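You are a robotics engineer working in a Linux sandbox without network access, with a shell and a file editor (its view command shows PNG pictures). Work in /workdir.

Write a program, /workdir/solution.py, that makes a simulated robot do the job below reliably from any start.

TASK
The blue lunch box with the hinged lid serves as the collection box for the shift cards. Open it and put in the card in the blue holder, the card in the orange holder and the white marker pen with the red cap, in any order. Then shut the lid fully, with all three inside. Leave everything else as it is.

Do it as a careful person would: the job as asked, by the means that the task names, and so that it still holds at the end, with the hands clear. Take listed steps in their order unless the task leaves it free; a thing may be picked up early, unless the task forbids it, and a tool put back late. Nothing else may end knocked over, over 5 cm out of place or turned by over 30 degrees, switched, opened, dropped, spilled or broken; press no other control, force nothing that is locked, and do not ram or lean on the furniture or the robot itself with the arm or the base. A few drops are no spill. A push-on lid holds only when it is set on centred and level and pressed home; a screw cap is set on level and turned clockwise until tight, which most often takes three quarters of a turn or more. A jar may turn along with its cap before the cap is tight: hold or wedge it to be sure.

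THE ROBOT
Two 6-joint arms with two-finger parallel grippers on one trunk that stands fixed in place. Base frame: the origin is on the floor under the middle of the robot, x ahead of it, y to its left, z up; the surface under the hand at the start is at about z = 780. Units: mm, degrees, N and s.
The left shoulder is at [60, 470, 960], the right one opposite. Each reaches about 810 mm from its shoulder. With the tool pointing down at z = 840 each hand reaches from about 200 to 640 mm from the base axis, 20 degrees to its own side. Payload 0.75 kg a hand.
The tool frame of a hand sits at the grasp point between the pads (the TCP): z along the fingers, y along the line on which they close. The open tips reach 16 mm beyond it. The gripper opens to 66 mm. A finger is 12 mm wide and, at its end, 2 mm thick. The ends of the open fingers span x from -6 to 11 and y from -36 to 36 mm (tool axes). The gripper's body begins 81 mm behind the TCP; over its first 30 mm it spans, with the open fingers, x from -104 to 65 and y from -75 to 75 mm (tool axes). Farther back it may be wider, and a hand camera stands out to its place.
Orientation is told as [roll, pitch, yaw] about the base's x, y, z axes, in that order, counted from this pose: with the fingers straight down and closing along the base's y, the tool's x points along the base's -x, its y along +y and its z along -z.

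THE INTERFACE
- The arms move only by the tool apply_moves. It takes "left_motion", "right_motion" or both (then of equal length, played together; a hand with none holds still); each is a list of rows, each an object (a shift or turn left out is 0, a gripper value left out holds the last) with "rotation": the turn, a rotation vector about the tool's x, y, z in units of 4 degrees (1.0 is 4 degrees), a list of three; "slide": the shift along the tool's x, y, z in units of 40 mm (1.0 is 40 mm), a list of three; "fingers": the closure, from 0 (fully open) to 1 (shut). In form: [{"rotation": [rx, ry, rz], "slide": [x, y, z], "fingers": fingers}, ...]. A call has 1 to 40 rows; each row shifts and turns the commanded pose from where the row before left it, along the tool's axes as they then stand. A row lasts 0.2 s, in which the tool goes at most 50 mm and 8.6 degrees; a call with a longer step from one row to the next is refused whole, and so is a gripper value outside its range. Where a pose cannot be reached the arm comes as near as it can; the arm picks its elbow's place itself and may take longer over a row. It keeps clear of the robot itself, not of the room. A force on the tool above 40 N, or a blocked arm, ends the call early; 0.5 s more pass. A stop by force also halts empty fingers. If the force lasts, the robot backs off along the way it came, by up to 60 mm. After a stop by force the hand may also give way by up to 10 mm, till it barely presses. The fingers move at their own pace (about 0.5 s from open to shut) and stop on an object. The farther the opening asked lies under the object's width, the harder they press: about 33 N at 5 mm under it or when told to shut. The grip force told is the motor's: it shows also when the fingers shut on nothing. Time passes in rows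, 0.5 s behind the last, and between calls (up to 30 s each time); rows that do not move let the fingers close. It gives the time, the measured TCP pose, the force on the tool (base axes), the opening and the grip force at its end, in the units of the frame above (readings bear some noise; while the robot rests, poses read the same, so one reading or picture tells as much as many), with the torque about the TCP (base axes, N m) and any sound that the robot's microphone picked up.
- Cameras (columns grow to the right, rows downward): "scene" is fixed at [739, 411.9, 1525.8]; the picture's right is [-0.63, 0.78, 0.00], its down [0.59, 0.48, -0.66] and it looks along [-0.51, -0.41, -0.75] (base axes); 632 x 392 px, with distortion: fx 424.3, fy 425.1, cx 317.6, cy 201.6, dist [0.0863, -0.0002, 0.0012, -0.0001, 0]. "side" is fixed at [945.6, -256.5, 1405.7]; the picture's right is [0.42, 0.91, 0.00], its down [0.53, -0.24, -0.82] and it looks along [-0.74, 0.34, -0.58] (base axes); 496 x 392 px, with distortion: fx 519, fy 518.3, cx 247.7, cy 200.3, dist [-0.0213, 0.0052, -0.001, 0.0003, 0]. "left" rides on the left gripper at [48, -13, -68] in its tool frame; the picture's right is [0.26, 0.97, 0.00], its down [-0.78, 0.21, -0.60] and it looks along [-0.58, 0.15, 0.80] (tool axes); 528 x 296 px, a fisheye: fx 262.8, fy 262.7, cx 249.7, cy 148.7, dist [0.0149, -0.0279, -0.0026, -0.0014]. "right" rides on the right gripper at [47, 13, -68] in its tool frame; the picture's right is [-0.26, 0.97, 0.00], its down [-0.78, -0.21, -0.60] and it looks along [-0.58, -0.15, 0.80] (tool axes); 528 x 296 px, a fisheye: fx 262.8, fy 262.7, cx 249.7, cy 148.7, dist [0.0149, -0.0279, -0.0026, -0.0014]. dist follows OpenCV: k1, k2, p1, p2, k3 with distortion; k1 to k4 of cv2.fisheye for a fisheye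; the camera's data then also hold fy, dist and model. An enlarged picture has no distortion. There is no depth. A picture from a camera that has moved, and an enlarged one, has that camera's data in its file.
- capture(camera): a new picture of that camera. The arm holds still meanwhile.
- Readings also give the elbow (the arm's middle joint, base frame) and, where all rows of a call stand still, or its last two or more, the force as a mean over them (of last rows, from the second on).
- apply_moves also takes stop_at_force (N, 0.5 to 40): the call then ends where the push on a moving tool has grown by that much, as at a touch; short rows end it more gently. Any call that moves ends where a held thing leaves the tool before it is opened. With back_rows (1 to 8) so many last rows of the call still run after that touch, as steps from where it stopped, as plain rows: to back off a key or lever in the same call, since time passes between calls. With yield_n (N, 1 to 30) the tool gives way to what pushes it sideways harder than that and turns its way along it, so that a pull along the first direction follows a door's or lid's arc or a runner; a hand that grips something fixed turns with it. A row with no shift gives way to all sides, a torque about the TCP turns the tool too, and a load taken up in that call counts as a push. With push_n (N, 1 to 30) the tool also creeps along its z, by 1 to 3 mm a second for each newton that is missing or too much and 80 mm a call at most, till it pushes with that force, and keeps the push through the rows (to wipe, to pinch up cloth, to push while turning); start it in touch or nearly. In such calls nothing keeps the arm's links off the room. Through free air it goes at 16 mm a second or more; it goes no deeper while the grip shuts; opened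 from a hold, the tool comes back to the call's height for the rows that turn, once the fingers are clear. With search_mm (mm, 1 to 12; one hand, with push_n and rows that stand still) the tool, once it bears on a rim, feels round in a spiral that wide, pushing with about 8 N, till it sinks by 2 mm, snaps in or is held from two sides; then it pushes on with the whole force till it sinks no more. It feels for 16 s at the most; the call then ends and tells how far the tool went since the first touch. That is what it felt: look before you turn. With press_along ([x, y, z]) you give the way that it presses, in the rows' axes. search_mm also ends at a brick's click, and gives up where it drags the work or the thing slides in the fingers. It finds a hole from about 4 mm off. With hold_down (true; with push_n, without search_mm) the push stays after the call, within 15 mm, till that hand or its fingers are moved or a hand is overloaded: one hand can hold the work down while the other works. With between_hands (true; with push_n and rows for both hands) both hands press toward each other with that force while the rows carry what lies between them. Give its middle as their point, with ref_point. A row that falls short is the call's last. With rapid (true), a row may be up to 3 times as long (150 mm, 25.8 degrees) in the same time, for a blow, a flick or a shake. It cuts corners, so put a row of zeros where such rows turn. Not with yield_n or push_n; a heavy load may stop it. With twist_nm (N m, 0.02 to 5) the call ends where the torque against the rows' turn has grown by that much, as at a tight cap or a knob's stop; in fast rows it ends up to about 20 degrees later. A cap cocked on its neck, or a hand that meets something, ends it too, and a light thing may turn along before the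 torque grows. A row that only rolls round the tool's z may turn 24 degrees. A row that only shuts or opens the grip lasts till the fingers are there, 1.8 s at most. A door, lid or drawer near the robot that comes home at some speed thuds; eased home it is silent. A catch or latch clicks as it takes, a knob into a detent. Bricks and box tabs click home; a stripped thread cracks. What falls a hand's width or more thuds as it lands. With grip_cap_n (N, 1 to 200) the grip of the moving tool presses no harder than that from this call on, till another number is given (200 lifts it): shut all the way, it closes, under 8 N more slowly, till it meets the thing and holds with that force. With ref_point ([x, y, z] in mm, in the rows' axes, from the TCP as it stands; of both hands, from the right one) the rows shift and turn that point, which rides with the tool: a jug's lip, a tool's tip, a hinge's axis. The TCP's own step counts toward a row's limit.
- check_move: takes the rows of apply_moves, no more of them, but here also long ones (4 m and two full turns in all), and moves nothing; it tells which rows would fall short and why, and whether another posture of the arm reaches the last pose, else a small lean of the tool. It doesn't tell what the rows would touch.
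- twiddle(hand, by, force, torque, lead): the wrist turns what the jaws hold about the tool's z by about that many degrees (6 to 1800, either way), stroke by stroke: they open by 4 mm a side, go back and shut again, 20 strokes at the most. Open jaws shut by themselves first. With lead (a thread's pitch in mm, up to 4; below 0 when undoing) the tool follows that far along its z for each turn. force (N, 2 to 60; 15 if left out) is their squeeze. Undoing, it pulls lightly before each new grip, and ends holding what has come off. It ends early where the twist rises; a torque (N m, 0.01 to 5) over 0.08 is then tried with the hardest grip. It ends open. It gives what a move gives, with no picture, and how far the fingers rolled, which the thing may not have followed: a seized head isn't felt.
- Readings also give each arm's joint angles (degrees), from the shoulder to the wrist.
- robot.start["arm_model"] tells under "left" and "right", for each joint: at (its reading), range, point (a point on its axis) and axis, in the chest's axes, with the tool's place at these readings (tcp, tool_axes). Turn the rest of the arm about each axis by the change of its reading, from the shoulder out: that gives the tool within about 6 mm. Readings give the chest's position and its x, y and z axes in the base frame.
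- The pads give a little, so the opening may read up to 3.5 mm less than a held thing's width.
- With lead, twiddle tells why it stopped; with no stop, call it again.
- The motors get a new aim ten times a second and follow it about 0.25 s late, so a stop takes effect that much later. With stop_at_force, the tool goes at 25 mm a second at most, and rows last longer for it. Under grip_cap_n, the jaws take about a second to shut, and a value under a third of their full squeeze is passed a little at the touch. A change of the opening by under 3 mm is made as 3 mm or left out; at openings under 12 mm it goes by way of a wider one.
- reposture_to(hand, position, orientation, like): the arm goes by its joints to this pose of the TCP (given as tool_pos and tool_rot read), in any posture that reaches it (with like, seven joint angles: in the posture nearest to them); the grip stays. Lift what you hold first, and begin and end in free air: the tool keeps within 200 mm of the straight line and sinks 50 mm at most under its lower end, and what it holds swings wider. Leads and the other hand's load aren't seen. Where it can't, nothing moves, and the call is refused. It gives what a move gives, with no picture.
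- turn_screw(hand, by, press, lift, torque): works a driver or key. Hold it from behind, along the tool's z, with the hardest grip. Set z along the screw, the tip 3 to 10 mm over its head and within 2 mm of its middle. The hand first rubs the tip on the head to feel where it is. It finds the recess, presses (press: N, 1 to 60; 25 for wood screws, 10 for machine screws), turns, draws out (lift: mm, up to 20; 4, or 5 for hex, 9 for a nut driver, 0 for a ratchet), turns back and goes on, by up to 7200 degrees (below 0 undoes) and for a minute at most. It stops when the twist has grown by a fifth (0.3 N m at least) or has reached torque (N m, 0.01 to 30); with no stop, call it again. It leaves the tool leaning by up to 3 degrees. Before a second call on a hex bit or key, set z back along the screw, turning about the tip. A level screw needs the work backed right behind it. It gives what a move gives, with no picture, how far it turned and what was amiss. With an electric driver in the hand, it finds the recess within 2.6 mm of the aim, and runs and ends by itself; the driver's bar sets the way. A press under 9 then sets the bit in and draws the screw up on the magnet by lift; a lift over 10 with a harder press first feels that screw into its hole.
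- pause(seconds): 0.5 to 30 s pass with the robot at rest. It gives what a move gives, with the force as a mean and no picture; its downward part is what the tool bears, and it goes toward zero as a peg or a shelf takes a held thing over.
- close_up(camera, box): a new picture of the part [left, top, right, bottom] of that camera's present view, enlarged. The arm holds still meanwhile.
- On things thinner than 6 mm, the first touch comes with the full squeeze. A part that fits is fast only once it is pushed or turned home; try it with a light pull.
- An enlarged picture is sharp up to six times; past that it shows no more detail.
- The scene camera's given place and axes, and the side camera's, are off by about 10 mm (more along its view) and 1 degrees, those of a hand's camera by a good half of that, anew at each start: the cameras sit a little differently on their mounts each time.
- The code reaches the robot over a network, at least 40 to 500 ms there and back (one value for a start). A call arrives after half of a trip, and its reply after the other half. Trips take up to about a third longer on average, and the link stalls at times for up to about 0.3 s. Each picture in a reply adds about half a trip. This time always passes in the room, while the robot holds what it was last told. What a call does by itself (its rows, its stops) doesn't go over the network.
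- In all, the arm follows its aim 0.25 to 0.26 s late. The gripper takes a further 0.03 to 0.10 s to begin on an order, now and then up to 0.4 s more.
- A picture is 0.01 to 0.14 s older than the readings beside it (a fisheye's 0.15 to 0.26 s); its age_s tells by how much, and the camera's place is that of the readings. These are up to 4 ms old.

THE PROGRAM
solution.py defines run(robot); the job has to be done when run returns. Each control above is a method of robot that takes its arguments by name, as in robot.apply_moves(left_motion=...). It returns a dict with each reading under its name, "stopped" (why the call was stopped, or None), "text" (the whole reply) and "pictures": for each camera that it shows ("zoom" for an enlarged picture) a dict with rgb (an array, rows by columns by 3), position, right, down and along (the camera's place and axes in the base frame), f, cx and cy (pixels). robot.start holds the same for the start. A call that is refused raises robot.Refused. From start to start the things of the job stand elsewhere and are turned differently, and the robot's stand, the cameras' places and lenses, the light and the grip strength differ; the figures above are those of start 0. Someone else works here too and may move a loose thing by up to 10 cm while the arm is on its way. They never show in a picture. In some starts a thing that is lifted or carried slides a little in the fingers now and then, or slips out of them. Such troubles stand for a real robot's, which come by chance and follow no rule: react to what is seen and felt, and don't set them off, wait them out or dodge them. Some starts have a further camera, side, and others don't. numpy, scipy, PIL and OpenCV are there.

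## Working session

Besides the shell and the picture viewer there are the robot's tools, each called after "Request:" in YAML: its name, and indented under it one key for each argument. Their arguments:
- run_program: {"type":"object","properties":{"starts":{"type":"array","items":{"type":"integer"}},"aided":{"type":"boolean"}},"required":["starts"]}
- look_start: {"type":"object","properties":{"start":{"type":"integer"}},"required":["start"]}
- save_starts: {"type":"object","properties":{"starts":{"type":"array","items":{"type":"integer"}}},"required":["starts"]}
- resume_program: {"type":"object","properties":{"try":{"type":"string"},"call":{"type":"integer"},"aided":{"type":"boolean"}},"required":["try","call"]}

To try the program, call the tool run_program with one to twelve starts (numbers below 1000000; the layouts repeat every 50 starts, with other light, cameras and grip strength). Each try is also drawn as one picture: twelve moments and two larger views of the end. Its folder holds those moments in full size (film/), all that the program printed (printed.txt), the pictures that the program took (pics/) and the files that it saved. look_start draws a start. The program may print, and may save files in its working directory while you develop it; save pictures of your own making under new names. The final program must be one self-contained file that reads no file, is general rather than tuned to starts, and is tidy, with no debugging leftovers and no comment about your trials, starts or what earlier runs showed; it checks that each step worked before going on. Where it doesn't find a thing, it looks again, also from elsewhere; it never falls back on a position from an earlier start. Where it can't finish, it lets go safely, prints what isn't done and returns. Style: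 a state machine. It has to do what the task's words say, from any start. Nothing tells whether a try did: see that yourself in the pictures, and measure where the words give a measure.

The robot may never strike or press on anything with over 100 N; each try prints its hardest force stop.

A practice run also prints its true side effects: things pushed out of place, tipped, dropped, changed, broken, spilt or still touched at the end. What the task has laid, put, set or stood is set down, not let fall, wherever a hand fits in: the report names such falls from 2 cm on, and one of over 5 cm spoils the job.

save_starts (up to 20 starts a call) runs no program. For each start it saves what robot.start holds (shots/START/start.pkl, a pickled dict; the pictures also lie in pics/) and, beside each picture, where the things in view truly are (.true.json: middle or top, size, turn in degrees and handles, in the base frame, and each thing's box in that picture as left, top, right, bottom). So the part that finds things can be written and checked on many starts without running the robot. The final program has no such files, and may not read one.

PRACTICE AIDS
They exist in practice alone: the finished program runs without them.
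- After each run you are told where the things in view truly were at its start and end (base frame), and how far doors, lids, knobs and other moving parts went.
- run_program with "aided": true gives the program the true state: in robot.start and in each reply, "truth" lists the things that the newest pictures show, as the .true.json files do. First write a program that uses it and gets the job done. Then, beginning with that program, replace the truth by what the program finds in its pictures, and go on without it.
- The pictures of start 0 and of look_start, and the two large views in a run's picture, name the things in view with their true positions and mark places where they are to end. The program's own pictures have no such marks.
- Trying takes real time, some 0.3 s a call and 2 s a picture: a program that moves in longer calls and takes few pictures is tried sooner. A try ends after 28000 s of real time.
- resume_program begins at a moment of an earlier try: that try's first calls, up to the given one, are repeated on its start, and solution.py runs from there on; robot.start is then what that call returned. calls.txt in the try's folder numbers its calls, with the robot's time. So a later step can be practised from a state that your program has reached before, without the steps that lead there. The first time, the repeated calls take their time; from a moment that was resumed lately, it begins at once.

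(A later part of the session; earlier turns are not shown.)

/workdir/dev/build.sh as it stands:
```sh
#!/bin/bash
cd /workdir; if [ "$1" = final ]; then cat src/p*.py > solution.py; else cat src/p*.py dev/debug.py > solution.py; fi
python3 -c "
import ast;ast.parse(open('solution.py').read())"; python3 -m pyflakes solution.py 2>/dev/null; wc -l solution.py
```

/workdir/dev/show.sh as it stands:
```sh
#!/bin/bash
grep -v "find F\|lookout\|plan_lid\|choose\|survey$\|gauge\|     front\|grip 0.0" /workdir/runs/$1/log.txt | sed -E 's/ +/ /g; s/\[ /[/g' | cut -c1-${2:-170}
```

Request:
run_program:
  starts: [40,41,42,43,44,45,46,47,48,49]
  aided: false

```text
start 40: the program ran to its end; ended at 498 s after 164 calls; force stops 0; side effects: none; picture: runs/038_start40/film.png
truly, at the start (base frame, mm): second lunch box lid middle [372.0, 20.0, 847.0], turned to -0.0 degrees (shut 0.0, open 105.0); shift card holder middle [451.0, 192.0, 783.0], turned 116.0 degrees; shift card holder middle [237.0, -167.0, 783.0], turned -156.0 degrees; marker pen middle [218.0, 8.0, 789.0], turned 88.0 degrees; lunch box middle [375.0, 20.0, 801.0], turned -89.0 degrees; height gauge plunger middle [600.0, -210.0, 1004.0], slid to -0.0 (shut 0.0, open 60.0); height gauge set key middle [600.0, -181.0, 977.0], slid to -0.0 (shut 0.0, open 5.0); steel hob knob middle [299.0, -292.0, 792.0], turned 176.0 degrees; steel hob knob middle [351.0, -291.0, 792.0], turned -180.0 degrees; steel hob knob middle [398.0, -292.0, 792.0], turned -177.0 degrees; 20 mm gauge block middle [465.0, -250.0, 790.0], turned -176.0 degrees; drilled valve casting middle [557.0, -86.0, 792.0], turned -180.0 degrees
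truly, at the end (base frame, mm): second lunch box lid middle [381.0, 19.0, 847.0], turned to -0.0 degrees (shut 0.0, open 105.0); shift card holder middle [385.0, 42.0, 787.0], turned 16.0 degrees; shift card holder middle [386.0, -28.0, 790.0], turned -30.0 degrees; marker pen middle [392.0, 41.0, 799.0], turned -59.0 degrees; steel hob knob middle [299.0, -292.0, 792.0], turned 176.0 degrees; steel hob knob middle [351.0, -291.0, 792.0], turned -180.0 degrees; steel hob knob middle [398.0, -292.0, 792.0], turned -177.0 degrees; 20 mm gauge block middle [465.0, -250.0, 790.0], turned -176.0 degrees; lunch box middle [383.0, 19.0, 801.0], turned -90.0 degrees; cotton rag middle [438.0, -452.0, 781.0], its own corners [[571.0, -363.0, 781.0], [315.0, -359.0, 782.0], [307.0, -531.0, 781.0], [564.0, -536.0, 781.0]], 100% lying open; height gauge plunger middle [600.0, -210.0, 1004.0], slid to -0.0 (shut 0.0, open 60.0)
truly, parts that move: second lunch box lid turns from 0 (shut) to 105 (open) degrees: -0 at the start, -0 to 105 on the way, -0 at the end; height gauge plunger slides from 0 (shut) to 60 (open) mm: -0 at the start, -0 to -0 on the way, -0 at the end; height gauge set key slides from 0 (shut) to 5 (open) mm: -0 at the start, -0 to -0 on the way, -0 at the end; main bench right drawer slides from 0 (shut) to 320 (open) mm: 0 at the start, 0 to 0 on the way, 0 at the end
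Setback in pick: the blue card is not where it was
Done: both cards and the pen are in the shut box.

start 41: the program ran to its end; ended at 389 s after 147 calls; force stops 0; side effects: none; picture: runs/038_start41/film.png
truly, at the start (base frame, mm): second lunch box lid middle [437.0, -37.0, 847.0], turned to -0.0 degrees (shut 0.0, open 105.0); shift card holder middle [456.0, 154.0, 783.0], turned 92.0 degrees; shift card holder middle [268.0, -188.0, 783.0], turned -177.0 degrees; marker pen middle [266.0, -2.0, 789.0], turned -34.0 degrees; height gauge plunger middle [600.0, -210.0, 1004.0], slid to -0.0 (shut 0.0, open 60.0); height gauge set key middle [600.0, -181.0, 977.0], slid to -0.0 (shut 0.0, open 5.0); steel hob knob middle [299.0, -292.0, 792.0], turned 176.0 degrees; steel hob knob middle [351.0, -291.0, 792.0], turned -180.0 degrees; steel hob knob middle [398.0, -292.0, 792.0], turned -177.0 degrees; 20 mm gauge block middle [465.0, -250.0, 790.0], turned -176.0 degrees; lunch box middle [440.0, -37.0, 801.0], turned -90.0 degrees; drilled valve casting middle [557.0, -86.0, 792.0], turned 180.0 degrees; cotton rag middle [437.0, -452.0, 781.0], its own corners [[571.0, -364.0, 781.0], [314.0, -359.0, 782.0], [307.0, -531.0, 781.0], [563.0, -536.0, 781.0]], 100% lying open; drilled valve casting middle [632.0, -87.0, 792.0], turned 180.0 degrees
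truly, at the end (base frame, mm): second lunch box lid middle [444.0, -37.0, 847.0], turned to -0.0 degrees (shut 0.0, open 105.0); shift card holder middle [447.0, -14.0, 787.0], turned -31.0 degrees; lunch box top [447.0, -37.0, 784.0], turned -90.0 degrees; shift card holder middle [439.0, -63.0, 791.0], turned 179.0 degrees; marker pen middle [423.0, -34.0, 803.0], turned -89.0 degrees; steel hob knob middle [299.0, -292.0, 792.0], turned 176.0 degrees; steel hob knob middle [351.0, -291.0, 792.0], turned -180.0 degrees; steel hob knob middle [398.0, -292.0, 792.0], turned -177.0 degrees; 20 mm gauge block middle [465.0, -250.0, 790.0], turned -176.0 degrees; cotton rag middle [437.0, -452.0, 781.0], its own corners [[571.0, -364.0, 781.0], [314.0, -359.0, 782.0], [307.0, -531.0, 781.0], [563.0, -536.0, 781.0]], 100% lying open; height gauge plunger middle [600.0, -210.0, 1004.0], slid to -0.0 (shut 0.0, open 60.0); height gauge set key middle [600.0, -181.0, 977.0], slid to -0.0 (shut 0.0, open 5.0); lunch box middle [447.0, -37.0, 801.0], turned -90.0 degrees
truly, parts that move: second lunch box lid turns from 0 (shut) to 105 (open) degrees: -0 at the start, -0 to 105 on the way, -0 at the end; height gauge plunger slides from 0 (shut) to 60 (open) mm: -0 at the start, -0 to -0 on the way, -0 at the end; height gauge set key slides from 0 (shut) to 5 (open) mm: -0 at the start, -0 to -0 on the way, -0 at the end; main bench right drawer slides from 0 (shut) to 320 (open) mm: 0 at the start, 0 to 0 on the way, 0 at the end
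Done: both cards and the pen are in the shut box.

start 42: the program ran to its end; ended at 534 s after 200 calls; force stops 0; side effects: none; picture: runs/038_start42/film.png
truly, at the start (base frame, mm): second lunch box lid middle [387.0, 20.0, 847.0], turned to -0.0 degrees (shut 0.0, open 105.0); shift card holder middle [509.0, 173.0, 783.0], turned 73.0 degrees; shift card holder middle [302.0, -155.0, 783.0], turned 5.0 degrees; marker pen middle [212.0, -58.0, 789.0], turned 85.0 degrees; lunch box middle [387.0, 17.0, 801.0], turned -178.0 degrees; height gauge set key middle [600.0, -231.0, 977.0], slid to -0.0 (shut 0.0, open 5.0); height gauge plunger middle [600.0, -260.0, 1004.0], slid to -0.0 (shut 0.0, open 60.0); steel hob knob middle [299.0, -342.0, 792.0], turned 176.0 degrees; steel hob knob middle [351.0, -341.0, 792.0], turned -180.0 degrees; steel hob knob middle [398.0, -342.0, 792.0], turned -177.0 degrees; 20 mm gauge block middle [465.0, -300.0, 790.0], turned -176.0 degrees; drilled valve casting middle [515.0, -88.0, 792.0], turned 180.0 degrees; drilled valve casting middle [590.0, -89.0, 792.0], turned 180.0 degrees
truly, at the end (base frame, mm): second lunch box lid middle [388.0, 11.0, 847.0], turned to -0.0 degrees (shut 0.0, open 105.0); shift card holder middle [407.0, 14.0, 787.0], turned 92.0 degrees; shift card holder middle [343.0, 13.0, 787.0], turned 92.0 degrees; marker pen middle [363.0, 29.0, 799.0], turned 2.0 degrees; steel hob knob middle [299.0, -342.0, 792.0], turned 176.0 degrees; steel hob knob middle [351.0, -341.0, 792.0], turned -180.0 degrees; steel hob knob middle [398.0, -342.0, 792.0], turned -177.0 degrees; 20 mm gauge block middle [465.0, -300.0, 790.0], turned -176.0 degrees; lunch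 box middle [388.0, 8.0, 801.0], turned -178.0 degrees; height gauge plunger middle [600.0, -260.0, 1004.0], slid to -0.0 (shut 0.0, open 60.0); height gauge set key middle [600.0, -231.0, 977.0], slid to -0.0 (shut 0.0, open 5.0)
truly, parts that move: second lunch box lid turns from 0 (shut) to 105 (open) degrees: -0 at the start, -0 to 105 on the way, -0 at the end; height gauge set key slides from 0 (shut) to 5 (open) mm: -0 at the start, -0 to -0 on the way, -0 at the end; height gauge plunger slides from 0 (shut) to 60 (open) mm: -0 at the start, -0 to -0 on the way, -0 at the end; main bench right drawer slides from 0 (shut) to 320 (open) mm: 0 at the start, 0 to 0 on the way, 0 at the end
Done: both cards and the pen are in the shut box.

start 43: the program ran to its end; ended at 464 s after 166 calls; force stops 0; side effects: none; picture: runs/038_start43/film.png
truly, at the start (base frame, mm): second lunch box lid middle [386.0, -40.0, 847.0], turned to -0.0 degrees (shut 0.0, open 105.0); shift card holder middle [272.0, 165.0, 783.0], turned -95.0 degrees; shift card holder middle [246.0, -221.0, 783.0], turned 78.0 degrees; marker pen middle [264.0, -81.0, 789.0], turned -108.0 degrees; height gauge set key middle [600.0, -231.0, 977.0], slid to -0.0 (shut 0.0, open 5.0); height gauge plunger middle [600.0, -260.0, 1004.0], slid to -0.0 (shut 0.0, open 60.0); lunch box middle [389.0, -40.0, 801.0], turned -90.0 degrees; steel hob knob middle [299.0, -342.0, 792.0], turned 176.0 degrees; steel hob knob middle [351.0, -341.0, 792.0], turned -180.0 degrees; steel hob knob middle [398.0, -342.0, 792.0], turned -177.0 degrees; 20 mm gauge block middle [465.0, -300.0, 790.0], turned -176.0 degrees; drilled valve casting middle [506.0, -88.0, 792.0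], turned -180.0 degrees; drilled valve casting middle [581.0, -89.0, 792.0], turned -180.0 degrees
truly, at the end (base frame, mm): second lunch box lid middle [394.0, -42.0, 847.0], turned to -0.0 degrees (shut 0.0, open 105.0); shift card holder middle [397.0, 6.0, 787.0], turned -164.0 degrees; lunch box top [397.0, -42.0, 784.0], turned -89.0 degrees; shift card holder middle [407.0, -64.0, 787.0], turned -179.0 degrees; marker pen middle [372.0, -42.0, 799.0], turned -89.0 degrees; steel hob knob middle [299.0, -342.0, 792.0], turned 176.0 degrees; steel hob knob middle [351.0, -341.0, 792.0], turned -180.0 degrees; steel hob knob middle [398.0, -342.0, 792.0], turned -177.0 degrees; 20 mm gauge block middle [465.0, -300.0, 790.0], turned -176.0 degrees; lunch box middle [397.0, -42.0, 801.0], turned -89.0 degrees; height gauge plunger middle [600.0, -260.0, 1004.0], slid to -0.0 (shut 0.0, open 60.0); height gauge set key middle [600.0, -231.0, 977.0], slid to -0.0 (shut 0.0, open 5.0)
truly, parts that move: second lunch box lid turns from 0 (shut) to 105 (open) degrees: -0 at the start, -0 to 105 on the way, -0 at the end; height gauge set key slides from 0 (shut) to 5 (open) mm: -0 at the start, -0 to -0 on the way, -0 at the end; height gauge plunger slides from 0 (shut) to 60 (open) mm: -0 at the start, -0 to -0 on the way, -0 at the end; main bench right drawer slides from 0 (shut) to 320 (open) mm: 0 at the start, 0 to 0 on the way, 0 at the end
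Setback in pick: the right arm stopped: stopped in row 8 (right hand): the held thing left the tool; the commanded pose is now the measured one
Done: both cards and the pen are in the shut box.

start 44: the program ran to its end; ended at 1200 s after 430 calls; force stops 0; side effects: lunch box was pushed out of place; picture: runs/038_start44/film.png
truly, at the start (base frame, mm): second lunch box lid middle [533.0, -24.0, 847.0], turned to -0.0 degrees (shut 0.0, open 105.0); shift card holder middle [394.0, 139.0, 783.0], turned 108.0 degrees; shift card holder middle [477.0, -209.0, 783.0], turned 36.0 degrees; marker pen middle [365.0, -28.0, 789.0], turned -123.0 degrees; steel hob knob middle [349.0, -342.0, 792.0], turned 176.0 degrees; height gauge plunger middle [650.0, -260.0, 1004.0], slid to -0.0 (shut 0.0, open 60.0); height gauge set key middle [650.0, -231.0, 977.0], slid to -0.0 (shut 0.0, open 5.0); steel hob knob middle [401.0, -341.0, 792.0], turned -180.0 degrees; steel hob knob middle [448.0, -342.0, 792.0], turned -177.0 degrees; lunch box middle [530.0, -24.0, 801.0], turned 97.0 degrees; 20 mm gauge block middle [515.0, -300.0, 790.0], turned -176.0 degrees
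truly, at the end (base frame, mm): second lunch box lid middle [440.0, 49.0, 847.0], turned to -0.0 degrees (shut 0.0, open 105.0); shift card holder middle [426.0, 67.0, 787.0], turned 38.0 degrees; lunch box top [438.0, 49.0, 784.0], turned 97.0 degrees; shift card holder middle [441.0, 5.0, 791.0], turned 100.0 degrees; marker pen middle [444.0, 25.0, 803.0], turned 129.0 degrees; steel hob knob middle [349.0, -342.0, 792.0], turned 176.0 degrees; steel hob knob middle [401.0, -341.0, 792.0], turned -180.0 degrees; steel hob knob middle [448.0, -342.0, 792.0], turned -177.0 degrees; lunch box middle [438.0, 49.0, 801.0], turned 97.0 degrees
truly, parts that move: second lunch box lid turns from 0 (shut) to 105 (open) degrees: -0 at the start, -0 to 105 on the way, -0 at the end; height gauge plunger slides from 0 (shut) to 60 (open) mm: -0 at the start, -0 to -0 on the way, -0 at the end; height gauge set key slides from 0 (shut) to 5 (open) mm: -0 at the start, -0 to -0 on the way, -0 at the end; main bench right drawer slides from 0 (shut) to 320 (open) mm: 0 at the start, 0 to 0 on the way, 0 at the end
Giving up: too many tries at drag.
Done: both cards and the pen are in the shut box.

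start 45: the program ran to its end; ended at 621 s after 224 calls; force stops 0; side effects: none; picture: runs/038_start45/film.png
truly, at the start (base frame, mm): second lunch box lid middle [537.0, 25.0, 847.0], turned to -0.0 degrees (shut 0.0, open 105.0); shift card holder middle [419.0, 254.0, 783.0], turned 45.0 degrees; shift card holder middle [412.0, -161.0, 783.0], turned 101.0 degrees; marker pen middle [342.0, 110.0, 789.0], turned 91.0 degrees; height gauge set key middle [600.0, -181.0, 977.0], slid to -0.0 (shut 0.0, open 5.0); height gauge plunger middle [600.0, -210.0, 1004.0], slid to -0.0 (shut 0.0, open 60.0); steel hob knob middle [299.0, -292.0, 792.0], turned 176.0 degrees; steel hob knob middle [351.0, -291.0, 792.0], turned -180.0 degrees; steel hob knob middle [398.0, -292.0, 792.0], turned -177.0 degrees; 20 mm gauge block middle [465.0, -250.0, 790.0], turned -176.0 degrees; lunch box middle [534.0, 25.0, 801.0], turned 101.0 degrees; main bench right drawer middle [520.0, 164.0, 666.0], slid to 0.0 (shut 0.0, open 320.0)
truly, at the end (base frame, mm): second lunch box lid middle [544.0, 18.0, 847.0], turned to -0.0 degrees (shut 0.0, open 105.0); shift card holder middle [535.0, 39.0, 787.0], turned 6.0 degrees; shift card holder middle [543.0, -29.0, 790.0], turned 96.0 degrees; marker pen middle [556.0, 42.0, 802.0], turned 95.0 degrees; steel hob knob middle [299.0, -292.0, 792.0], turned 176.0 degrees; steel hob knob middle [351.0, -291.0, 792.0], turned -180.0 degrees; steel hob knob middle [398.0, -292.0, 792.0], turned -177.0 degrees; 20 mm gauge block middle [465.0, -250.0, 790.0], turned -176.0 degrees; cotton rag middle [437.0, -452.0, 781.0], its own corners [[571.0, -364.0, 781.0], [314.0, -359.0, 782.0], [307.0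, -531.0, 781.0], [563.0, -536.0, 781.0]], 100% lying open; height gauge plunger middle [600.0, -210.0, 1004.0], slid to -0.0 (shut 0.0, open 60.0); height gauge set key middle [600.0, -181.0, 977.0], slid to -0.0 (shut 0.0, open 5.0)
truly, parts that move: second lunch box lid turns from 0 (shut) to 105 (open) degrees: -0 at the start, -0 to 105 on the way, -0 at the end; height gauge set key slides from 0 (shut) to 5 (open) mm: -0 at the start, -0 to -0 on the way, -0 at the end; height gauge plunger slides from 0 (shut) to 60 (open) mm: -0 at the start, -0 to -0 on the way, -0 at the end; main bench right drawer slides from 0 (shut) to 320 (open) mm: 0 at the start, 0 to 0 on the way, 0 at the end
Setback in drag: the fingers came down on something
Done: both cards and the pen are in the shut box.

start 46: the program ran to its end; ended at 483 s after 167 calls; force stops 0; side effects: none; picture: runs/038_start46/film.png
truly, at the start (base frame, mm): second lunch box lid middle [482.0, 68.0, 847.0], turned to -0.0 degrees (shut 0.0, open 105.0); shift card holder middle [501.0, 247.0, 783.0], turned 174.0 degrees; shift card holder middle [466.0, -175.0, 783.0], turned -1.0 degrees; marker pen middle [343.0, -92.0, 789.0], turned 13.0 degrees; height gauge set key middle [600.0, -181.0, 977.0], slid to -0.0 (shut 0.0, open 5.0); steel hob knob middle [299.0, -292.0, 792.0], turned 176.0 degrees; height gauge plunger middle [600.0, -210.0, 1004.0], slid to -0.0 (shut 0.0, open 60.0); steel hob knob middle [351.0, -291.0, 792.0], turned -180.0 degrees; steel hob knob middle [398.0, -292.0, 792.0], turned -177.0 degrees; 20 mm gauge block middle [465.0, -250.0, 790.0], turned -176.0 degrees; lunch box middle [485.0, 68.0, 801.0], turned -95.0 degrees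; drilled valve casting middle [617.0, -38.0, 792.0], turned 180.0 degrees
truly, at the end (base frame, mm): second lunch box lid middle [490.0, 66.0, 847.0], turned to -0.0 degrees (shut 0.0, open 105.0); shift card holder middle [483.0, 86.0, 787.0], turned 175.0 degrees; lunch box top [492.0, 66.0, 784.0], turned -94.0 degrees; shift card holder middle [485.0, 86.0, 793.0], turned -6.0 degrees; marker pen middle [491.0, 70.0, 804.0], turned 85.0 degrees; steel hob knob middle [299.0, -292.0, 792.0], turned 176.0 degrees; steel hob knob middle [351.0, -291.0, 792.0], turned -180.0 degrees; steel hob knob middle [398.0, -292.0, 792.0], turned -177.0 degrees; 20 mm gauge block middle [465.0, -250.0, 790.0], turned -176.0 degrees; cotton rag middle [437.0, -452.0, 781.0], its own corners [[571.0, -364.0, 781.0], [314.0, -359.0, 782.0], [307.0, -531.0, 781.0], [563.0, -536.0, 781.0]], 100% lying open; height gauge plunger middle [600.0, -210.0, 1004.0], slid to -0.0 (shut 0.0, open 60.0); height gauge set key middle [600.0, -181.0, 977.0], slid to -0.0 (shut 0.0, open 5.0)
truly, parts that move: second lunch box lid turns from 0 (shut) to 105 (open) degrees: -0 at the start, -0 to 105 on the way, -0 at the end; height gauge set key slides from 0 (shut) to 5 (open) mm: -0 at the start, -0 to -0 on the way, -0 at the end; height gauge plunger slides from 0 (shut) to 60 (open) mm: -0 at the start, -0 to -0 on the way, -0 at the end; main bench right drawer slides from 0 (shut) to 320 (open) mm: 0 at the start, 0 to 0 on the way, 0 at the end
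Done: both cards and the pen are in the shut box.

start 47: the program ran to its end; ended at 373 s after 141 calls; force stops 0; side effects: none; picture: runs/038_start47/film.png
truly, at the start (base frame, mm): second lunch box lid middle [437.0, 48.0, 847.0], turned to -0.0 degrees (shut 0.0, open 105.0); shift card holder middle [305.0, 228.0, 783.0], turned -92.0 degrees; shift card holder middle [327.0, -159.0, 783.0], turned -28.0 degrees; marker pen middle [297.0, 97.0, 789.0], turned 35.0 degrees; lunch box middle [440.0, 48.0, 801.0], turned -90.0 degrees; height gauge set key middle [600.0, -181.0, 977.0], slid to -0.0 (shut 0.0, open 5.0); height gauge plunger middle [600.0, -210.0, 1004.0], slid to -0.0 (shut 0.0, open 60.0); steel hob knob middle [299.0, -292.0, 792.0], turned 176.0 degrees; steel hob knob middle [351.0, -291.0, 792.0], turned -180.0 degrees; steel hob knob middle [398.0, -292.0, 792.0], turned -177.0 degrees; 20 mm gauge block middle [465.0, -250.0, 790.0], turned -176.0 degrees; drilled valve casting middle [557.0, -1.0, 792.0], turned 180.0 degrees
truly, at the end (base frame, mm): second lunch box lid middle [447.0, 47.0, 847.0], turned to -0.0 degrees (shut 0.0, open 105.0); shift card holder middle [453.0, 68.0, 787.0], turned -165.0 degrees; shift card holder middle [454.0, 19.0, 790.0], turned 16.0 degrees; marker pen middle [429.0, 45.0, 805.0], turned 90.0 degrees; steel hob knob middle [299.0, -292.0, 792.0], turned 176.0 degrees; steel hob knob middle [351.0, -291.0, 792.0], turned -180.0 degrees; steel hob knob middle [398.0, -292.0, 792.0], turned -177.0 degrees; 20 mm gauge block middle [465.0, -250.0, 790.0], turned -176.0 degrees; cotton rag middle [437.0, -452.0, 781.0], its own corners [[571.0, -364.0, 781.0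], [314.0, -359.0, 782.0], [307.0, -531.0, 781.0], [563.0, -536.0, 781.0]], 100% lying open; height gauge plunger middle [600.0, -210.0, 1004.0], slid to -0.0 (shut 0.0, open 60.0); lunch box middle [450.0, 47.0, 801.0], turned -90.0 degrees; height gauge set key middle [600.0, -181.0, 977.0], slid to -0.0 (shut 0.0, open 5.0)
truly, parts that move: second lunch box lid turns from 0 (shut) to 105 (open) degrees: -0 at the start, -0 to 105 on the way, -0 at the end; height gauge set key slides from 0 (shut) to 5 (open) mm: -0 at the start, -0 to -0 on the way, -0 at the end; height gauge plunger slides from 0 (shut) to 60 (open) mm: -0 at the start, -0 to -0 on the way, -0 at the end; main bench right drawer slides from 0 (shut) to 320 (open) mm: 0 at the start, 0 to 0 on the way, 0 at the end
Done: both cards and the pen are in the shut box.

start 48: the program ran to its end; ended at 423 s after 150 calls; force stops 0; side effects: none; picture: runs/038_start48/film.png
truly, at the start (base frame, mm): second lunch box lid middle [392.0, 8.0, 847.0], turned to -0.0 degrees (shut 0.0, open 105.0); shift card holder middle [484.0, 179.0, 783.0], turned -116.0 degrees; shift card holder middle [290.0, -209.0, 783.0], turned -35.0 degrees; marker pen middle [235.0, -22.0, 789.0], turned -88.0 degrees; lunch box middle [392.0, 11.0, 801.0], turned -2.0 degrees; drilled valve casting middle [496.0, -88.0, 792.0], turned 180.0 degrees; height gauge set key middle [600.0, -231.0, 977.0], slid to -0.0 (shut 0.0, open 5.0); height gauge plunger middle [600.0, -260.0, 1004.0], slid to -0.0 (shut 0.0, open 60.0); steel hob knob middle [299.0, -342.0, 792.0], turned 176.0 degrees; steel hob knob middle [351.0, -341.0, 792.0], turned -180.0 degrees; steel hob knob middle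 [398.0, -342.0, 792.0], turned -177.0 degrees; 20 mm gauge block middle [465.0, -300.0, 790.0], turned -176.0 degrees; drilled valve casting middle [571.0, -89.0, 792.0], turned 180.0 degrees
truly, at the end (base frame, mm): second lunch box lid middle [394.0, 22.0, 847.0], turned to -0.0 degrees (shut 0.0, open 105.0); shift card holder middle [386.0, 16.0, 787.0], turned -1.0 degrees; shift card holder middle [365.0, 22.0, 793.0], turned -91.0 degrees; marker pen middle [370.0, 2.0, 804.0], turned -1.0 degrees; steel hob knob middle [299.0, -342.0, 792.0], turned 176.0 degrees; steel hob knob middle [351.0, -341.0, 792.0], turned -180.0 degrees; steel hob knob middle [398.0, -342.0, 792.0], turned -177.0 degrees; 20 mm gauge block middle [465.0, -300.0, 790.0], turned -176.0 degrees; lunch box middle [394.0, 24.0, 801.0], turned -2.0 degrees; height gauge plunger middle [600.0, -260.0, 1004.0], slid to -0.0 (shut 0.0, open 60.0); height gauge set key middle [600.0, -231.0, 977.0], slid to -0.0 (shut 0.0, open 5.0); cotton rag middle [437.0, -502.0, 781.0], its own corners [[570.0, -414.0, 781.0], [314.0, -409.0, 782.0], [307.0, -581.0, 781.0], [563.0, -586.0, 781.0]], 100% lying open
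truly, parts that move: second lunch box lid turns from 0 (shut) to 105 (open) degrees: -0 at the start, -0 to 105 on the way, -0 at the end; height gauge set key slides from 0 (shut) to 5 (open) mm: -0 at the start, -0 to -0 on the way, -0 at the end; height gauge plunger slides from 0 (shut) to 60 (open) mm: -0 at the start, -0 to -0 on the way, -0 at the end; main bench right drawer slides from 0 (shut) to 320 (open) mm: 0 at the start, 0 to 0 on the way, 0 at the end
Done: both cards and the pen are in the shut box.

start 49: the program ran to its end; ended at 877 s after 340 calls; force stops 0; side effects: none; picture: runs/038_start49/film.png
truly, at the start (base frame, mm): second lunch box lid middle [540.0, -70.0, 847.0], turned to -0.0 degrees (shut 0.0, open 105.0); shift card holder middle [440.0, 123.0, 783.0], turned 13.0 degrees; shift card holder middle [373.0, -144.0, 783.0], turned 78.0 degrees; marker pen middle [307.0, 73.0, 789.0], turned -61.0 degrees; height gauge plunger middle [600.0, -260.0, 1004.0], slid to -0.0 (shut 0.0, open 60.0); height gauge set key middle [600.0, -231.0, 977.0], slid to -0.0 (shut 0.0, open 5.0); steel hob knob middle [299.0, -342.0, 792.0], turned 176.0 degrees; steel hob knob middle [351.0, -341.0, 792.0], turned -180.0 degrees; steel hob knob middle [398.0, -342.0, 792.0], turned -177.0 degrees; 20 mm gauge block middle [465.0, -300.0, 790.0], turned -176.0 degrees; lunch box middle [537.0, -71.0, 801.0], turned 101.0 degrees
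truly, at the end (base frame, mm): second lunch box lid middle [545.0, -67.0, 847.0], turned to -0.0 degrees (shut 0.0, open 105.0); lunch box top [543.0, -69.0, 784.0], turned 118.0 degrees; shift card holder middle [570.0, -112.0, 790.0], turned -153.0 degrees; marker pen middle [547.0, -64.0, 801.0], turned -61.0 degrees; steel hob knob middle [299.0, -342.0, 792.0], turned 176.0 degrees; steel hob knob middle [351.0, -341.0, 792.0], turned -180.0 degrees; steel hob knob middle [398.0, -342.0, 792.0], turned -177.0 degrees; 20 mm gauge block middle [465.0, -300.0, 790.0], turned -176.0 degrees; height gauge plunger middle [600.0, -260.0, 1004.0], slid to -0.0 (shut 0.0, open 60.0); height gauge set key middle [600.0, -231.0, 977.0], slid to -0.0 (shut 0.0, open 5.0)
truly, parts that move: second lunch box lid turns from 0 (shut) to 105 (open) degrees: -0 at the start, -0 to 105 on the way, -0 at the end; height gauge plunger slides from 0 (shut) to 60 (open) mm: -0 at the start, -0 to -0 on the way, -0 at the end; height gauge set key slides from 0 (shut) to 5 (open) mm: -0 at the start, -0 to -0 on the way, -0 at the end; main bench right drawer slides from 0 (shut) to 320 (open) mm: 0 at the start, 0 to 0 on the way, 0 at the end
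Setback in pick: the pen is not where it was
Done: both cards and the pen are in the shut box.
```

View /workdir/runs/038_start44/film.png

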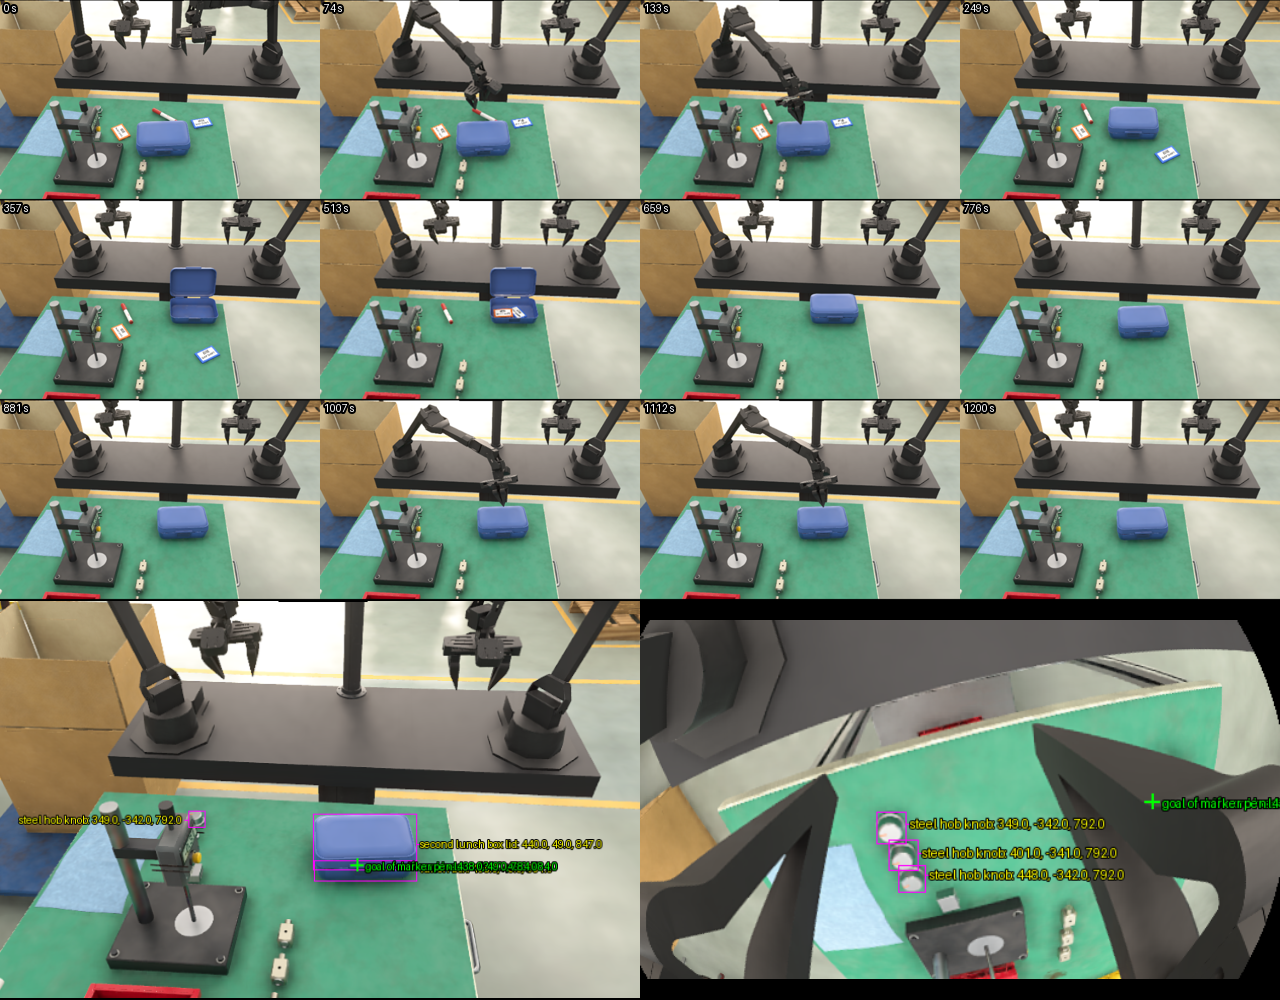

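View /workdir/runs/038_start49/film.png

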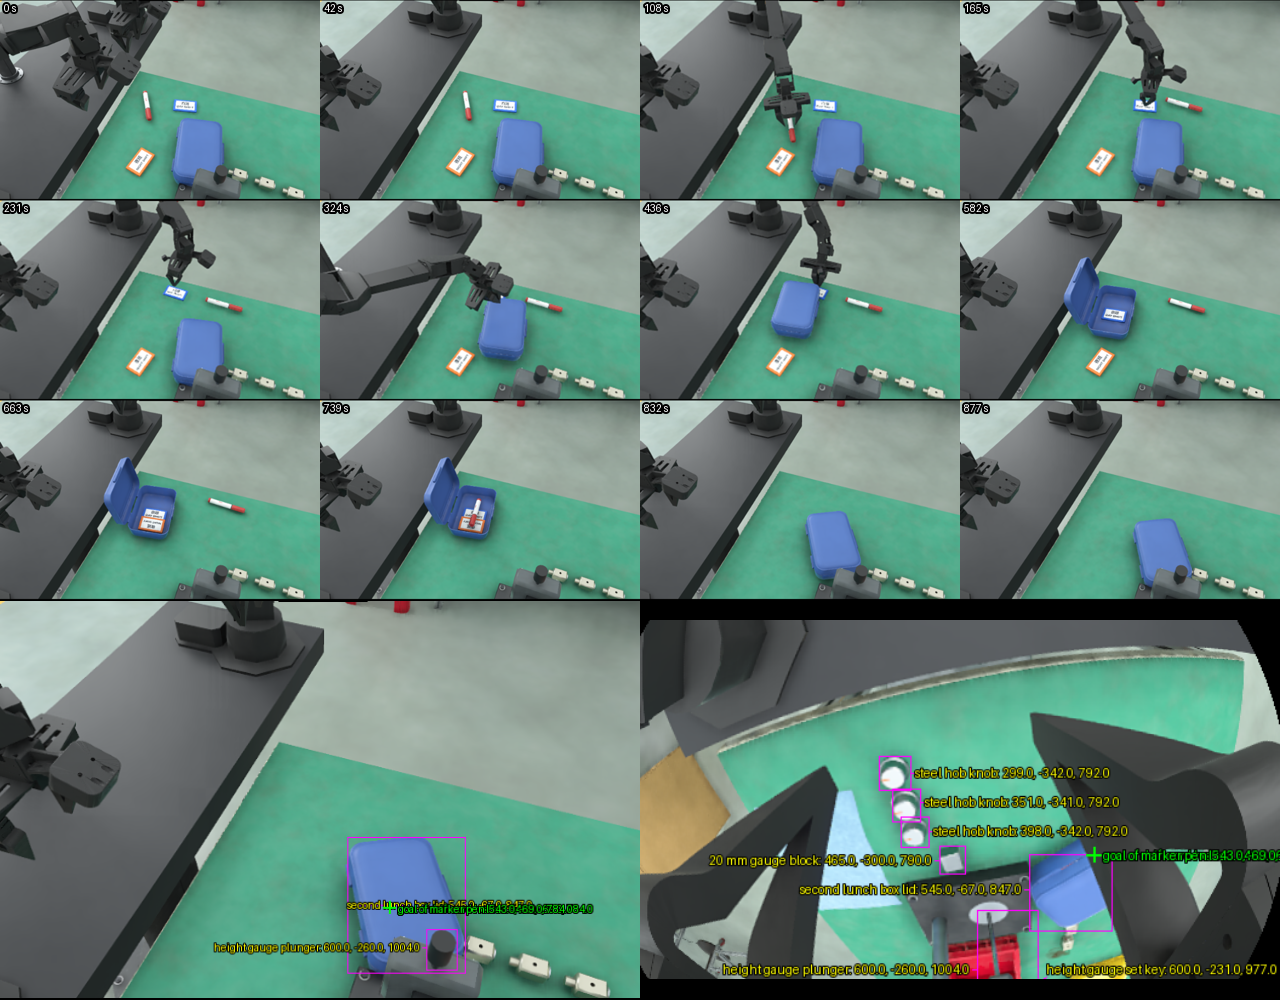

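```bash
cd /workdir; cp solution.py tmp/final_038.py; ls runs/038_start44/pics | grep png | wc -l; head -30 runs/038_start44/calls.txt | cut -c1-200
```

```text
113
1 1.1 s reposture_to
2 8.4 s apply_moves
3 9.4 s reposture_to
4 16.3 s apply_moves
5 16.5 s capture
6 16.9 s capture
7 17.7 s close_up
8 18.2 s close_up
9 27.7 s apply_moves
10 30.0 s apply_moves
11 31.2 s pause
12 31.4 s capture
13 40.5 s apply_moves
14 42.8 s apply_moves
15 43.0 s capture
16 43.4 s capture
17 68.2 s apply_moves
18 69.4 s pause
19 69.7 s capture
20 73.1 s apply_moves
21 74.3 s pause
22 74.6 s capture
23 76.2 s apply_moves
24 78.8 s apply_moves
25 80.1 s apply_moves
26 81.2 s apply_moves
27 83.5 s apply_moves
28 85.0 s apply_moves
29 86.1 s apply_moves
30 87.2 s apply_moves
```

```bash
cd /workdir && dev/build.sh
```

```text
2083 solution.py
```

Request:
run_program:
  starts: [44,49]
  aided: true

```text
start 44: the program ran to its end; ended at 814 s after 292 calls; force stops 0; side effects: none; picture: runs/039_start44/film.png
truly, at the start (base frame, mm): second lunch box lid middle [533.0, -24.0, 847.0], turned to -0.0 degrees (shut 0.0, open 105.0); shift card holder middle [394.0, 139.0, 783.0], turned 108.0 degrees; shift card holder middle [477.0, -209.0, 783.0], turned 36.0 degrees; marker pen middle [365.0, -28.0, 789.0], turned -123.0 degrees; steel hob knob middle [349.0, -342.0, 792.0], turned 176.0 degrees; height gauge plunger middle [650.0, -260.0, 1004.0], slid to -0.0 (shut 0.0, open 60.0); height gauge set key middle [650.0, -231.0, 977.0], slid to -0.0 (shut 0.0, open 5.0); steel hob knob middle [401.0, -341.0, 792.0], turned -180.0 degrees; steel hob knob middle [448.0, -342.0, 792.0], turned -177.0 degrees; lunch box middle [530.0, -24.0, 801.0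], turned 97.0 degrees; 20 mm gauge block middle [515.0, -300.0, 790.0], turned -176.0 degrees
truly, at the end (base frame, mm): second lunch box lid middle [530.0, -14.0, 847.0], turned to -0.0 degrees (shut 0.0, open 105.0); shift card holder middle [517.0, 8.0, 787.0], turned 41.0 degrees; lunch box top [527.0, -15.0, 784.0], turned 102.0 degrees; shift card holder middle [530.0, -60.0, 791.0], turned 103.0 degrees; marker pen middle [538.0, -31.0, 804.0], turned -92.0 degrees; steel hob knob middle [349.0, -342.0, 792.0], turned 176.0 degrees; steel hob knob middle [401.0, -341.0, 792.0], turned -180.0 degrees; steel hob knob middle [448.0, -342.0, 792.0], turned -177.0 degrees; 20 mm gauge block middle [515.0, -300.0, 790.0], turned -176.0 degrees
truly, parts that move: second lunch box lid turns from 0 (shut) to 105 (open) degrees: -0 at the start, -0 to 105 on the way, -0 at the end; height gauge plunger slides from 0 (shut) to 60 (open) mm: -0 at the start, -0 to -0 on the way, -0 at the end; height gauge set key slides from 0 (shut) to 5 (open) mm: -0 at the start, -0 to -0 on the way, -0 at the end; main bench right drawer slides from 0 (shut) to 320 (open) mm: 0 at the start, 0 to 0 on the way, 0 at the end
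Done: both cards and the pen are in the shut box.
{'pick': 5, 'set_down': 2, 'drag': 5, 'open_lid': 1, 'aim': 3, 'stow': 3, 'shut_lid': 1} {} 800s

start 49: the program ran to its end; ended at 836 s after 321 calls; force stops 0; side effects: none; picture: runs/039_start49/film.png
truly, at the start (base frame, mm): second lunch box lid middle [540.0, -70.0, 847.0], turned to -0.0 degrees (shut 0.0, open 105.0); shift card holder middle [440.0, 123.0, 783.0], turned 13.0 degrees; shift card holder middle [373.0, -144.0, 783.0], turned 78.0 degrees; marker pen middle [307.0, 73.0, 789.0], turned -61.0 degrees; height gauge plunger middle [600.0, -260.0, 1004.0], slid to -0.0 (shut 0.0, open 60.0); height gauge set key middle [600.0, -231.0, 977.0], slid to -0.0 (shut 0.0, open 5.0); steel hob knob middle [299.0, -342.0, 792.0], turned 176.0 degrees; steel hob knob middle [351.0, -341.0, 792.0], turned -180.0 degrees; steel hob knob middle [398.0, -342.0, 792.0], turned -177.0 degrees; 20 mm gauge block middle [465.0, -300.0, 790.0], turned -176.0 degrees; lunch box middle [537.0, -71.0, 801.0], turned 101.0 degrees
truly, at the end (base frame, mm): second lunch box lid middle [543.0, -66.0, 847.0], turned to -0.0 degrees (shut 0.0, open 105.0); shift card holder middle [524.0, -43.0, 787.0], turned 22.0 degrees; shift card holder middle [553.0, -89.0, 790.0], turned -158.0 degrees; marker pen middle [543.0, -67.0, 804.0], turned -67.0 degrees; steel hob knob middle [299.0, -342.0, 792.0], turned 176.0 degrees; steel hob knob middle [351.0, -341.0, 792.0], turned -180.0 degrees; steel hob knob middle [398.0, -342.0, 792.0], turned -177.0 degrees; 20 mm gauge block middle [465.0, -300.0, 790.0], turned -176.0 degrees; height gauge plunger middle [600.0, -260.0, 1004.0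], slid to -0.0 (shut 0.0, open 60.0); height gauge set key middle [600.0, -231.0, 977.0], slid to -0.0 (shut 0.0, open 5.0)
truly, parts that move: second lunch box lid turns from 0 (shut) to 105 (open) degrees: -0 at the start, -0 to 105 on the way, -0 at the end; height gauge plunger slides from 0 (shut) to 60 (open) mm: -0 at the start, -0 to -0 on the way, -0 at the end; height gauge set key slides from 0 (shut) to 5 (open) mm: -0 at the start, -0 to -0 on the way, -0 at the end; main bench right drawer slides from 0 (shut) to 320 (open) mm: 0 at the start, 0 to 0 on the way, 0 at the end
Setback in pick: the pen is not where it was
Done: both cards and the pen are in the shut box.
{'pick': 8, 'recover': 1, 'set_down': 4, 'drag': 4, 'open_lid': 1, 'aim': 3, 'stow': 3, 'shut_lid': 1} {} 868s
```

```bash
cd /workdir && for s in 44 49; do echo == $s; dev/show.sh 039_start$s 190 | grep -E -A9 "\] drag" | grep -v "find H" | head -70; done
```

```text
== 44
[40 114s] drag box right 0.2 
 sight box (sup 0.89, err, ([0.6, 1.7, 0.1])) twist [2.7 2.2 5. ] lift 0.8
 GATE moved False
 line right off [2.8 1.8 9.9] F [2.9, 2.6, 10.6] w 0.0
 line right off [2.8 1.8 7. ] F [-1.5, -1.6, 6.7] w 0.0
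 touched: lift -4.1
 line right off [5.4 -0.6 8.6] F [9.7, 11.7, -1.4] w 0.0
 line right off [0.4 -1.1 -1.2] F [0.5, -2.1, -8.5] w 0.0
 played box lid -0.0 box [443. 13.3 3.4]
 = shut -0.0 box [443. 6. 3.7] [0. -7.2 0.3] home [529.8 -31.4 7. ] front 1.01 {'b': [388.0, 146.0, 107.0], 'o': [481.0, -215.0, 36.0], 'p': [397.0, -178.0, 237.0]} []
--
[81 296s] drag box left 0.1 
 sight box (sup 0.80, err, ([0.7, -3.6, -0.1])) twist [2.5 -1.5 -4.3] lift -6.1
 GATE moved False
 line left off [1.5 -3.1 11.7] F [0.2, 0.9, 12.3] w 0.0
 line left off [1.4 -3. 7.1] F [-9.0, 10.3, 4.2] w 0.0
 touched: lift -12.8
 line left off [2.6 -2.6 6.9] F [10.1, -10.9, 1.6] w 0.0
 line left off [-1.8 -0.3 -4.1] F [0.2, -1.1, -8.6] w 0.0
 played box lid -0.0 box [354. 103.3 3.4]
 = shut -0.0 box [354.3 95.7 3.6] [0.3 -7.6 0.2] home [529.8 -31.4 7. ] front 1.01 {'o': [481.0, -215.0, 36.0], 'p': [397.0, -178.0, 238.0], 'b': [569.0, 147.0, 124.0]} []
--
[230 686s] drag box right 0.2 
 sight box (sup 1.00, err, ([0.6, -5. , -0.1])) twist [1. -2. 4.3] lift 4.5
 GATE moved False
 line right off [0.7 0.9 9.4] F [-0.1, -0.8, 14.8] w 0.0
 line right off [0.7 1.1 7. ] F [-5.0, -15.2, 7.7] w 0.0
 touched: lift 0.2
 line right off [-2.2 6. 6.6] F [-18.4, -10.6, 6.0] w 0.0
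 line right off [1.7 -0.3 0.8] F [-1.1, -0.4, -8.5] w 0.0
 played box lid -0.0 box [487.3 13.4 9.2]
 = shut -0.0 box [486.8 6.4 9.5] [-0.5 -7. 0.3] home [529.8 -31.4 7. ] front 1.23 {} ['blue card', 'orange card', 'pen']
[251 728s] drag box right 0.2 
 sight box (sup 0.99, err, ([2.7, -1.9, 0.3])) twist [2.4 -1.6 4.4] lift -1.1
 GATE moved False
 line right off [1.8 1.4 8.4] F [4.8, 8.1, 12.7] w 0.0
 line right off [1.7 1.4 7.1] F [-0.5, -0.4, 8.2] w 0.0
 touched: lift -4.4
 line right off [-2.7 6.9 6.7] F [-16.6, -13.0, 6.2] w 0.0
 line right off [0.1 0.3 -1.3] F [-1.3, -1.6, -9.5] w 0.0
 played box lid -0.0 box [512.6 -0.5 11. ]
 = shut -0.0 box [512.7 -7.8 11. ] [0.1 -7.3 0. ] home [529.8 -31.4 7. ] front 1.23 {} ['blue card', 'orange card', 'pen']
[270 763s] drag box right 0.2 
 sight box (sup 1.00, err, ([-4.6, 2.6, 0. ])) twist [1.4 2.5 5.5] lift 3.7
 GATE moved False
 line right off [0.8 1.9 8.7] F [5.7, 7.0, 11.7] w 0.0
 line right off [0.8 2.1 7. ] F [-14.9, -16.0, 3.5] w 0.0
 touched: lift -0.0
 line right off [-3.1 5.6 7.1] F [16.2, 16.9, -1.0] w 0.0
 line right off [-0.4 0.2 -1.7] F [-2.8, -0.6, -8.8] w 0.0
 played box lid -0.0 box [527.6 -14.8 11.5]
 = shut -0.0 box [527. -22.2 11.7] [-0.5 -7.4 0.2] home [529.8 -31.4 7. ] front 1.23 {} ['blue card', 'orange card', 'pen']
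== 49
[91 257s] drag box right 0.2 
 sight box (sup 0.95, err, ([-0.8, 4.7, -0. ])) twist [-1.7 1.3 4.1] lift -3.4
 GATE moved False
 line right off [0.7 2.5 7.3] F [-0.9, 0.4, 11.1] w 0.0
 line right off [0.8 2.5 7. ] F [-3.3, -2.6, 7.6] w 0.0
 touched: lift -5.7
 line right off [6.9 -2.7 8. ] F [-7.2, -17.2, 5.4] w 0.0
 line right off [0.3 -0.4 -0.7] F [0.2, -0.1, -9.9] w 0.0
 played box lid -0.0 box [464.6 5.8 10.4]
 = shut -0.0 box [465. 1. 10.4] [0.4 -4.7 -0. ] home [537.2 -76. 10.4] front 1.55 {'o': [374.0, -151.0, 78.0], 'p': [307.0, 152.0, 300.0], 'b': [419.0, 170.0, 176.0]} []
--
[132 426s] drag box right 0.2 
 sight box (sup 0.95, err, ([1.2, 3.1, 0. ])) twist [1.7 0.2 4. ] lift -2.8
 GATE moved False
 line right off [1.3 0.8 9.3] F [-3.8, -4.8, 10.7] w 0.0
 line right off [1.4 0.9 7. ] F [-5.2, -7.3, 9.0] w 0.0
 touched: lift -7.1
 line right off [8.5 -0.8 7.9] F [0.0, -11.7, 8.3] w 0.0
 line right off [1.8 -0.9 -3. ] F [0.3, -0.1, -10.0] w 0.0
 played box lid -0.0 box [360.3 52.9 8. ]
 = shut -0.0 box [361.1 47.9 7.8] [0.8 -5. -0.3] home [537.2 -76. 10.4] front 1.55 {'o': [374.0, -151.0, 78.0], 'b': [418.0, 176.0, 171.0], 'p': [570.0, 169.0, 355.0]} []
--
[282 795s] drag box right 0.2 
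 sight box (sup 0.99, err, ([-1.3, 1.1, -0.2])) twist [-2.2 2.9 4.2] lift -2.1
 GATE moved False
 line right off [1.3 3.3 10.1] F [0.9, 2.2, 11.9] w 0.0
 line right off [1.3 3.4 6.9] F [2.3, 9.2, 12.0] w 0.0
 touched: lift -7.2
 line right off [-3.2 2.7 5.4] F [-16.8, -13.0, 3.1] w 0.0
 line right off [-0.9 -1.1 -0.3] F [1.7, 3.4, -8.3] w 0.0
 played box lid -0.0 box [486.9 -39.5 15. ]
 = shut -0.0 box [486.6 -44.5 14.9] [-0.3 -5. -0.1] home [537.2 -76. 10.4] front 1.60 {} ['blue card', 'orange card', 'pen']
[301 832s] drag box right 0.2 
 sight box (sup 0.99, err, ([-0.3, 2.2, -0.1])) twist [-2.1 1. 3.9] lift -3.4
 GATE moved False
 line right off [1.1 0.9 7.8] F [0.6, 0.6, 11.5] w 0.0
 line right off [1.2 1.1 6.9] F [1.5, 2.8, 11.3] w 0.0
 touched: lift -6.2
 line right off [-2.5 5.8 6.1] F [-17.6, -12.5, 4.7] w 0.0
 line right off [0.1 0.1 -0.2] F [0.3, 1.9, -9.0] w 0.0
 played box lid -0.0 box [541. -67. 22.2]
 = shut -0.0 box [541. -72.4 21.7] [0. -5.4 -0.5] home [537.2 -76. 10.4] front 1.60 {} ['blue card', 'orange card', 'pen']
```

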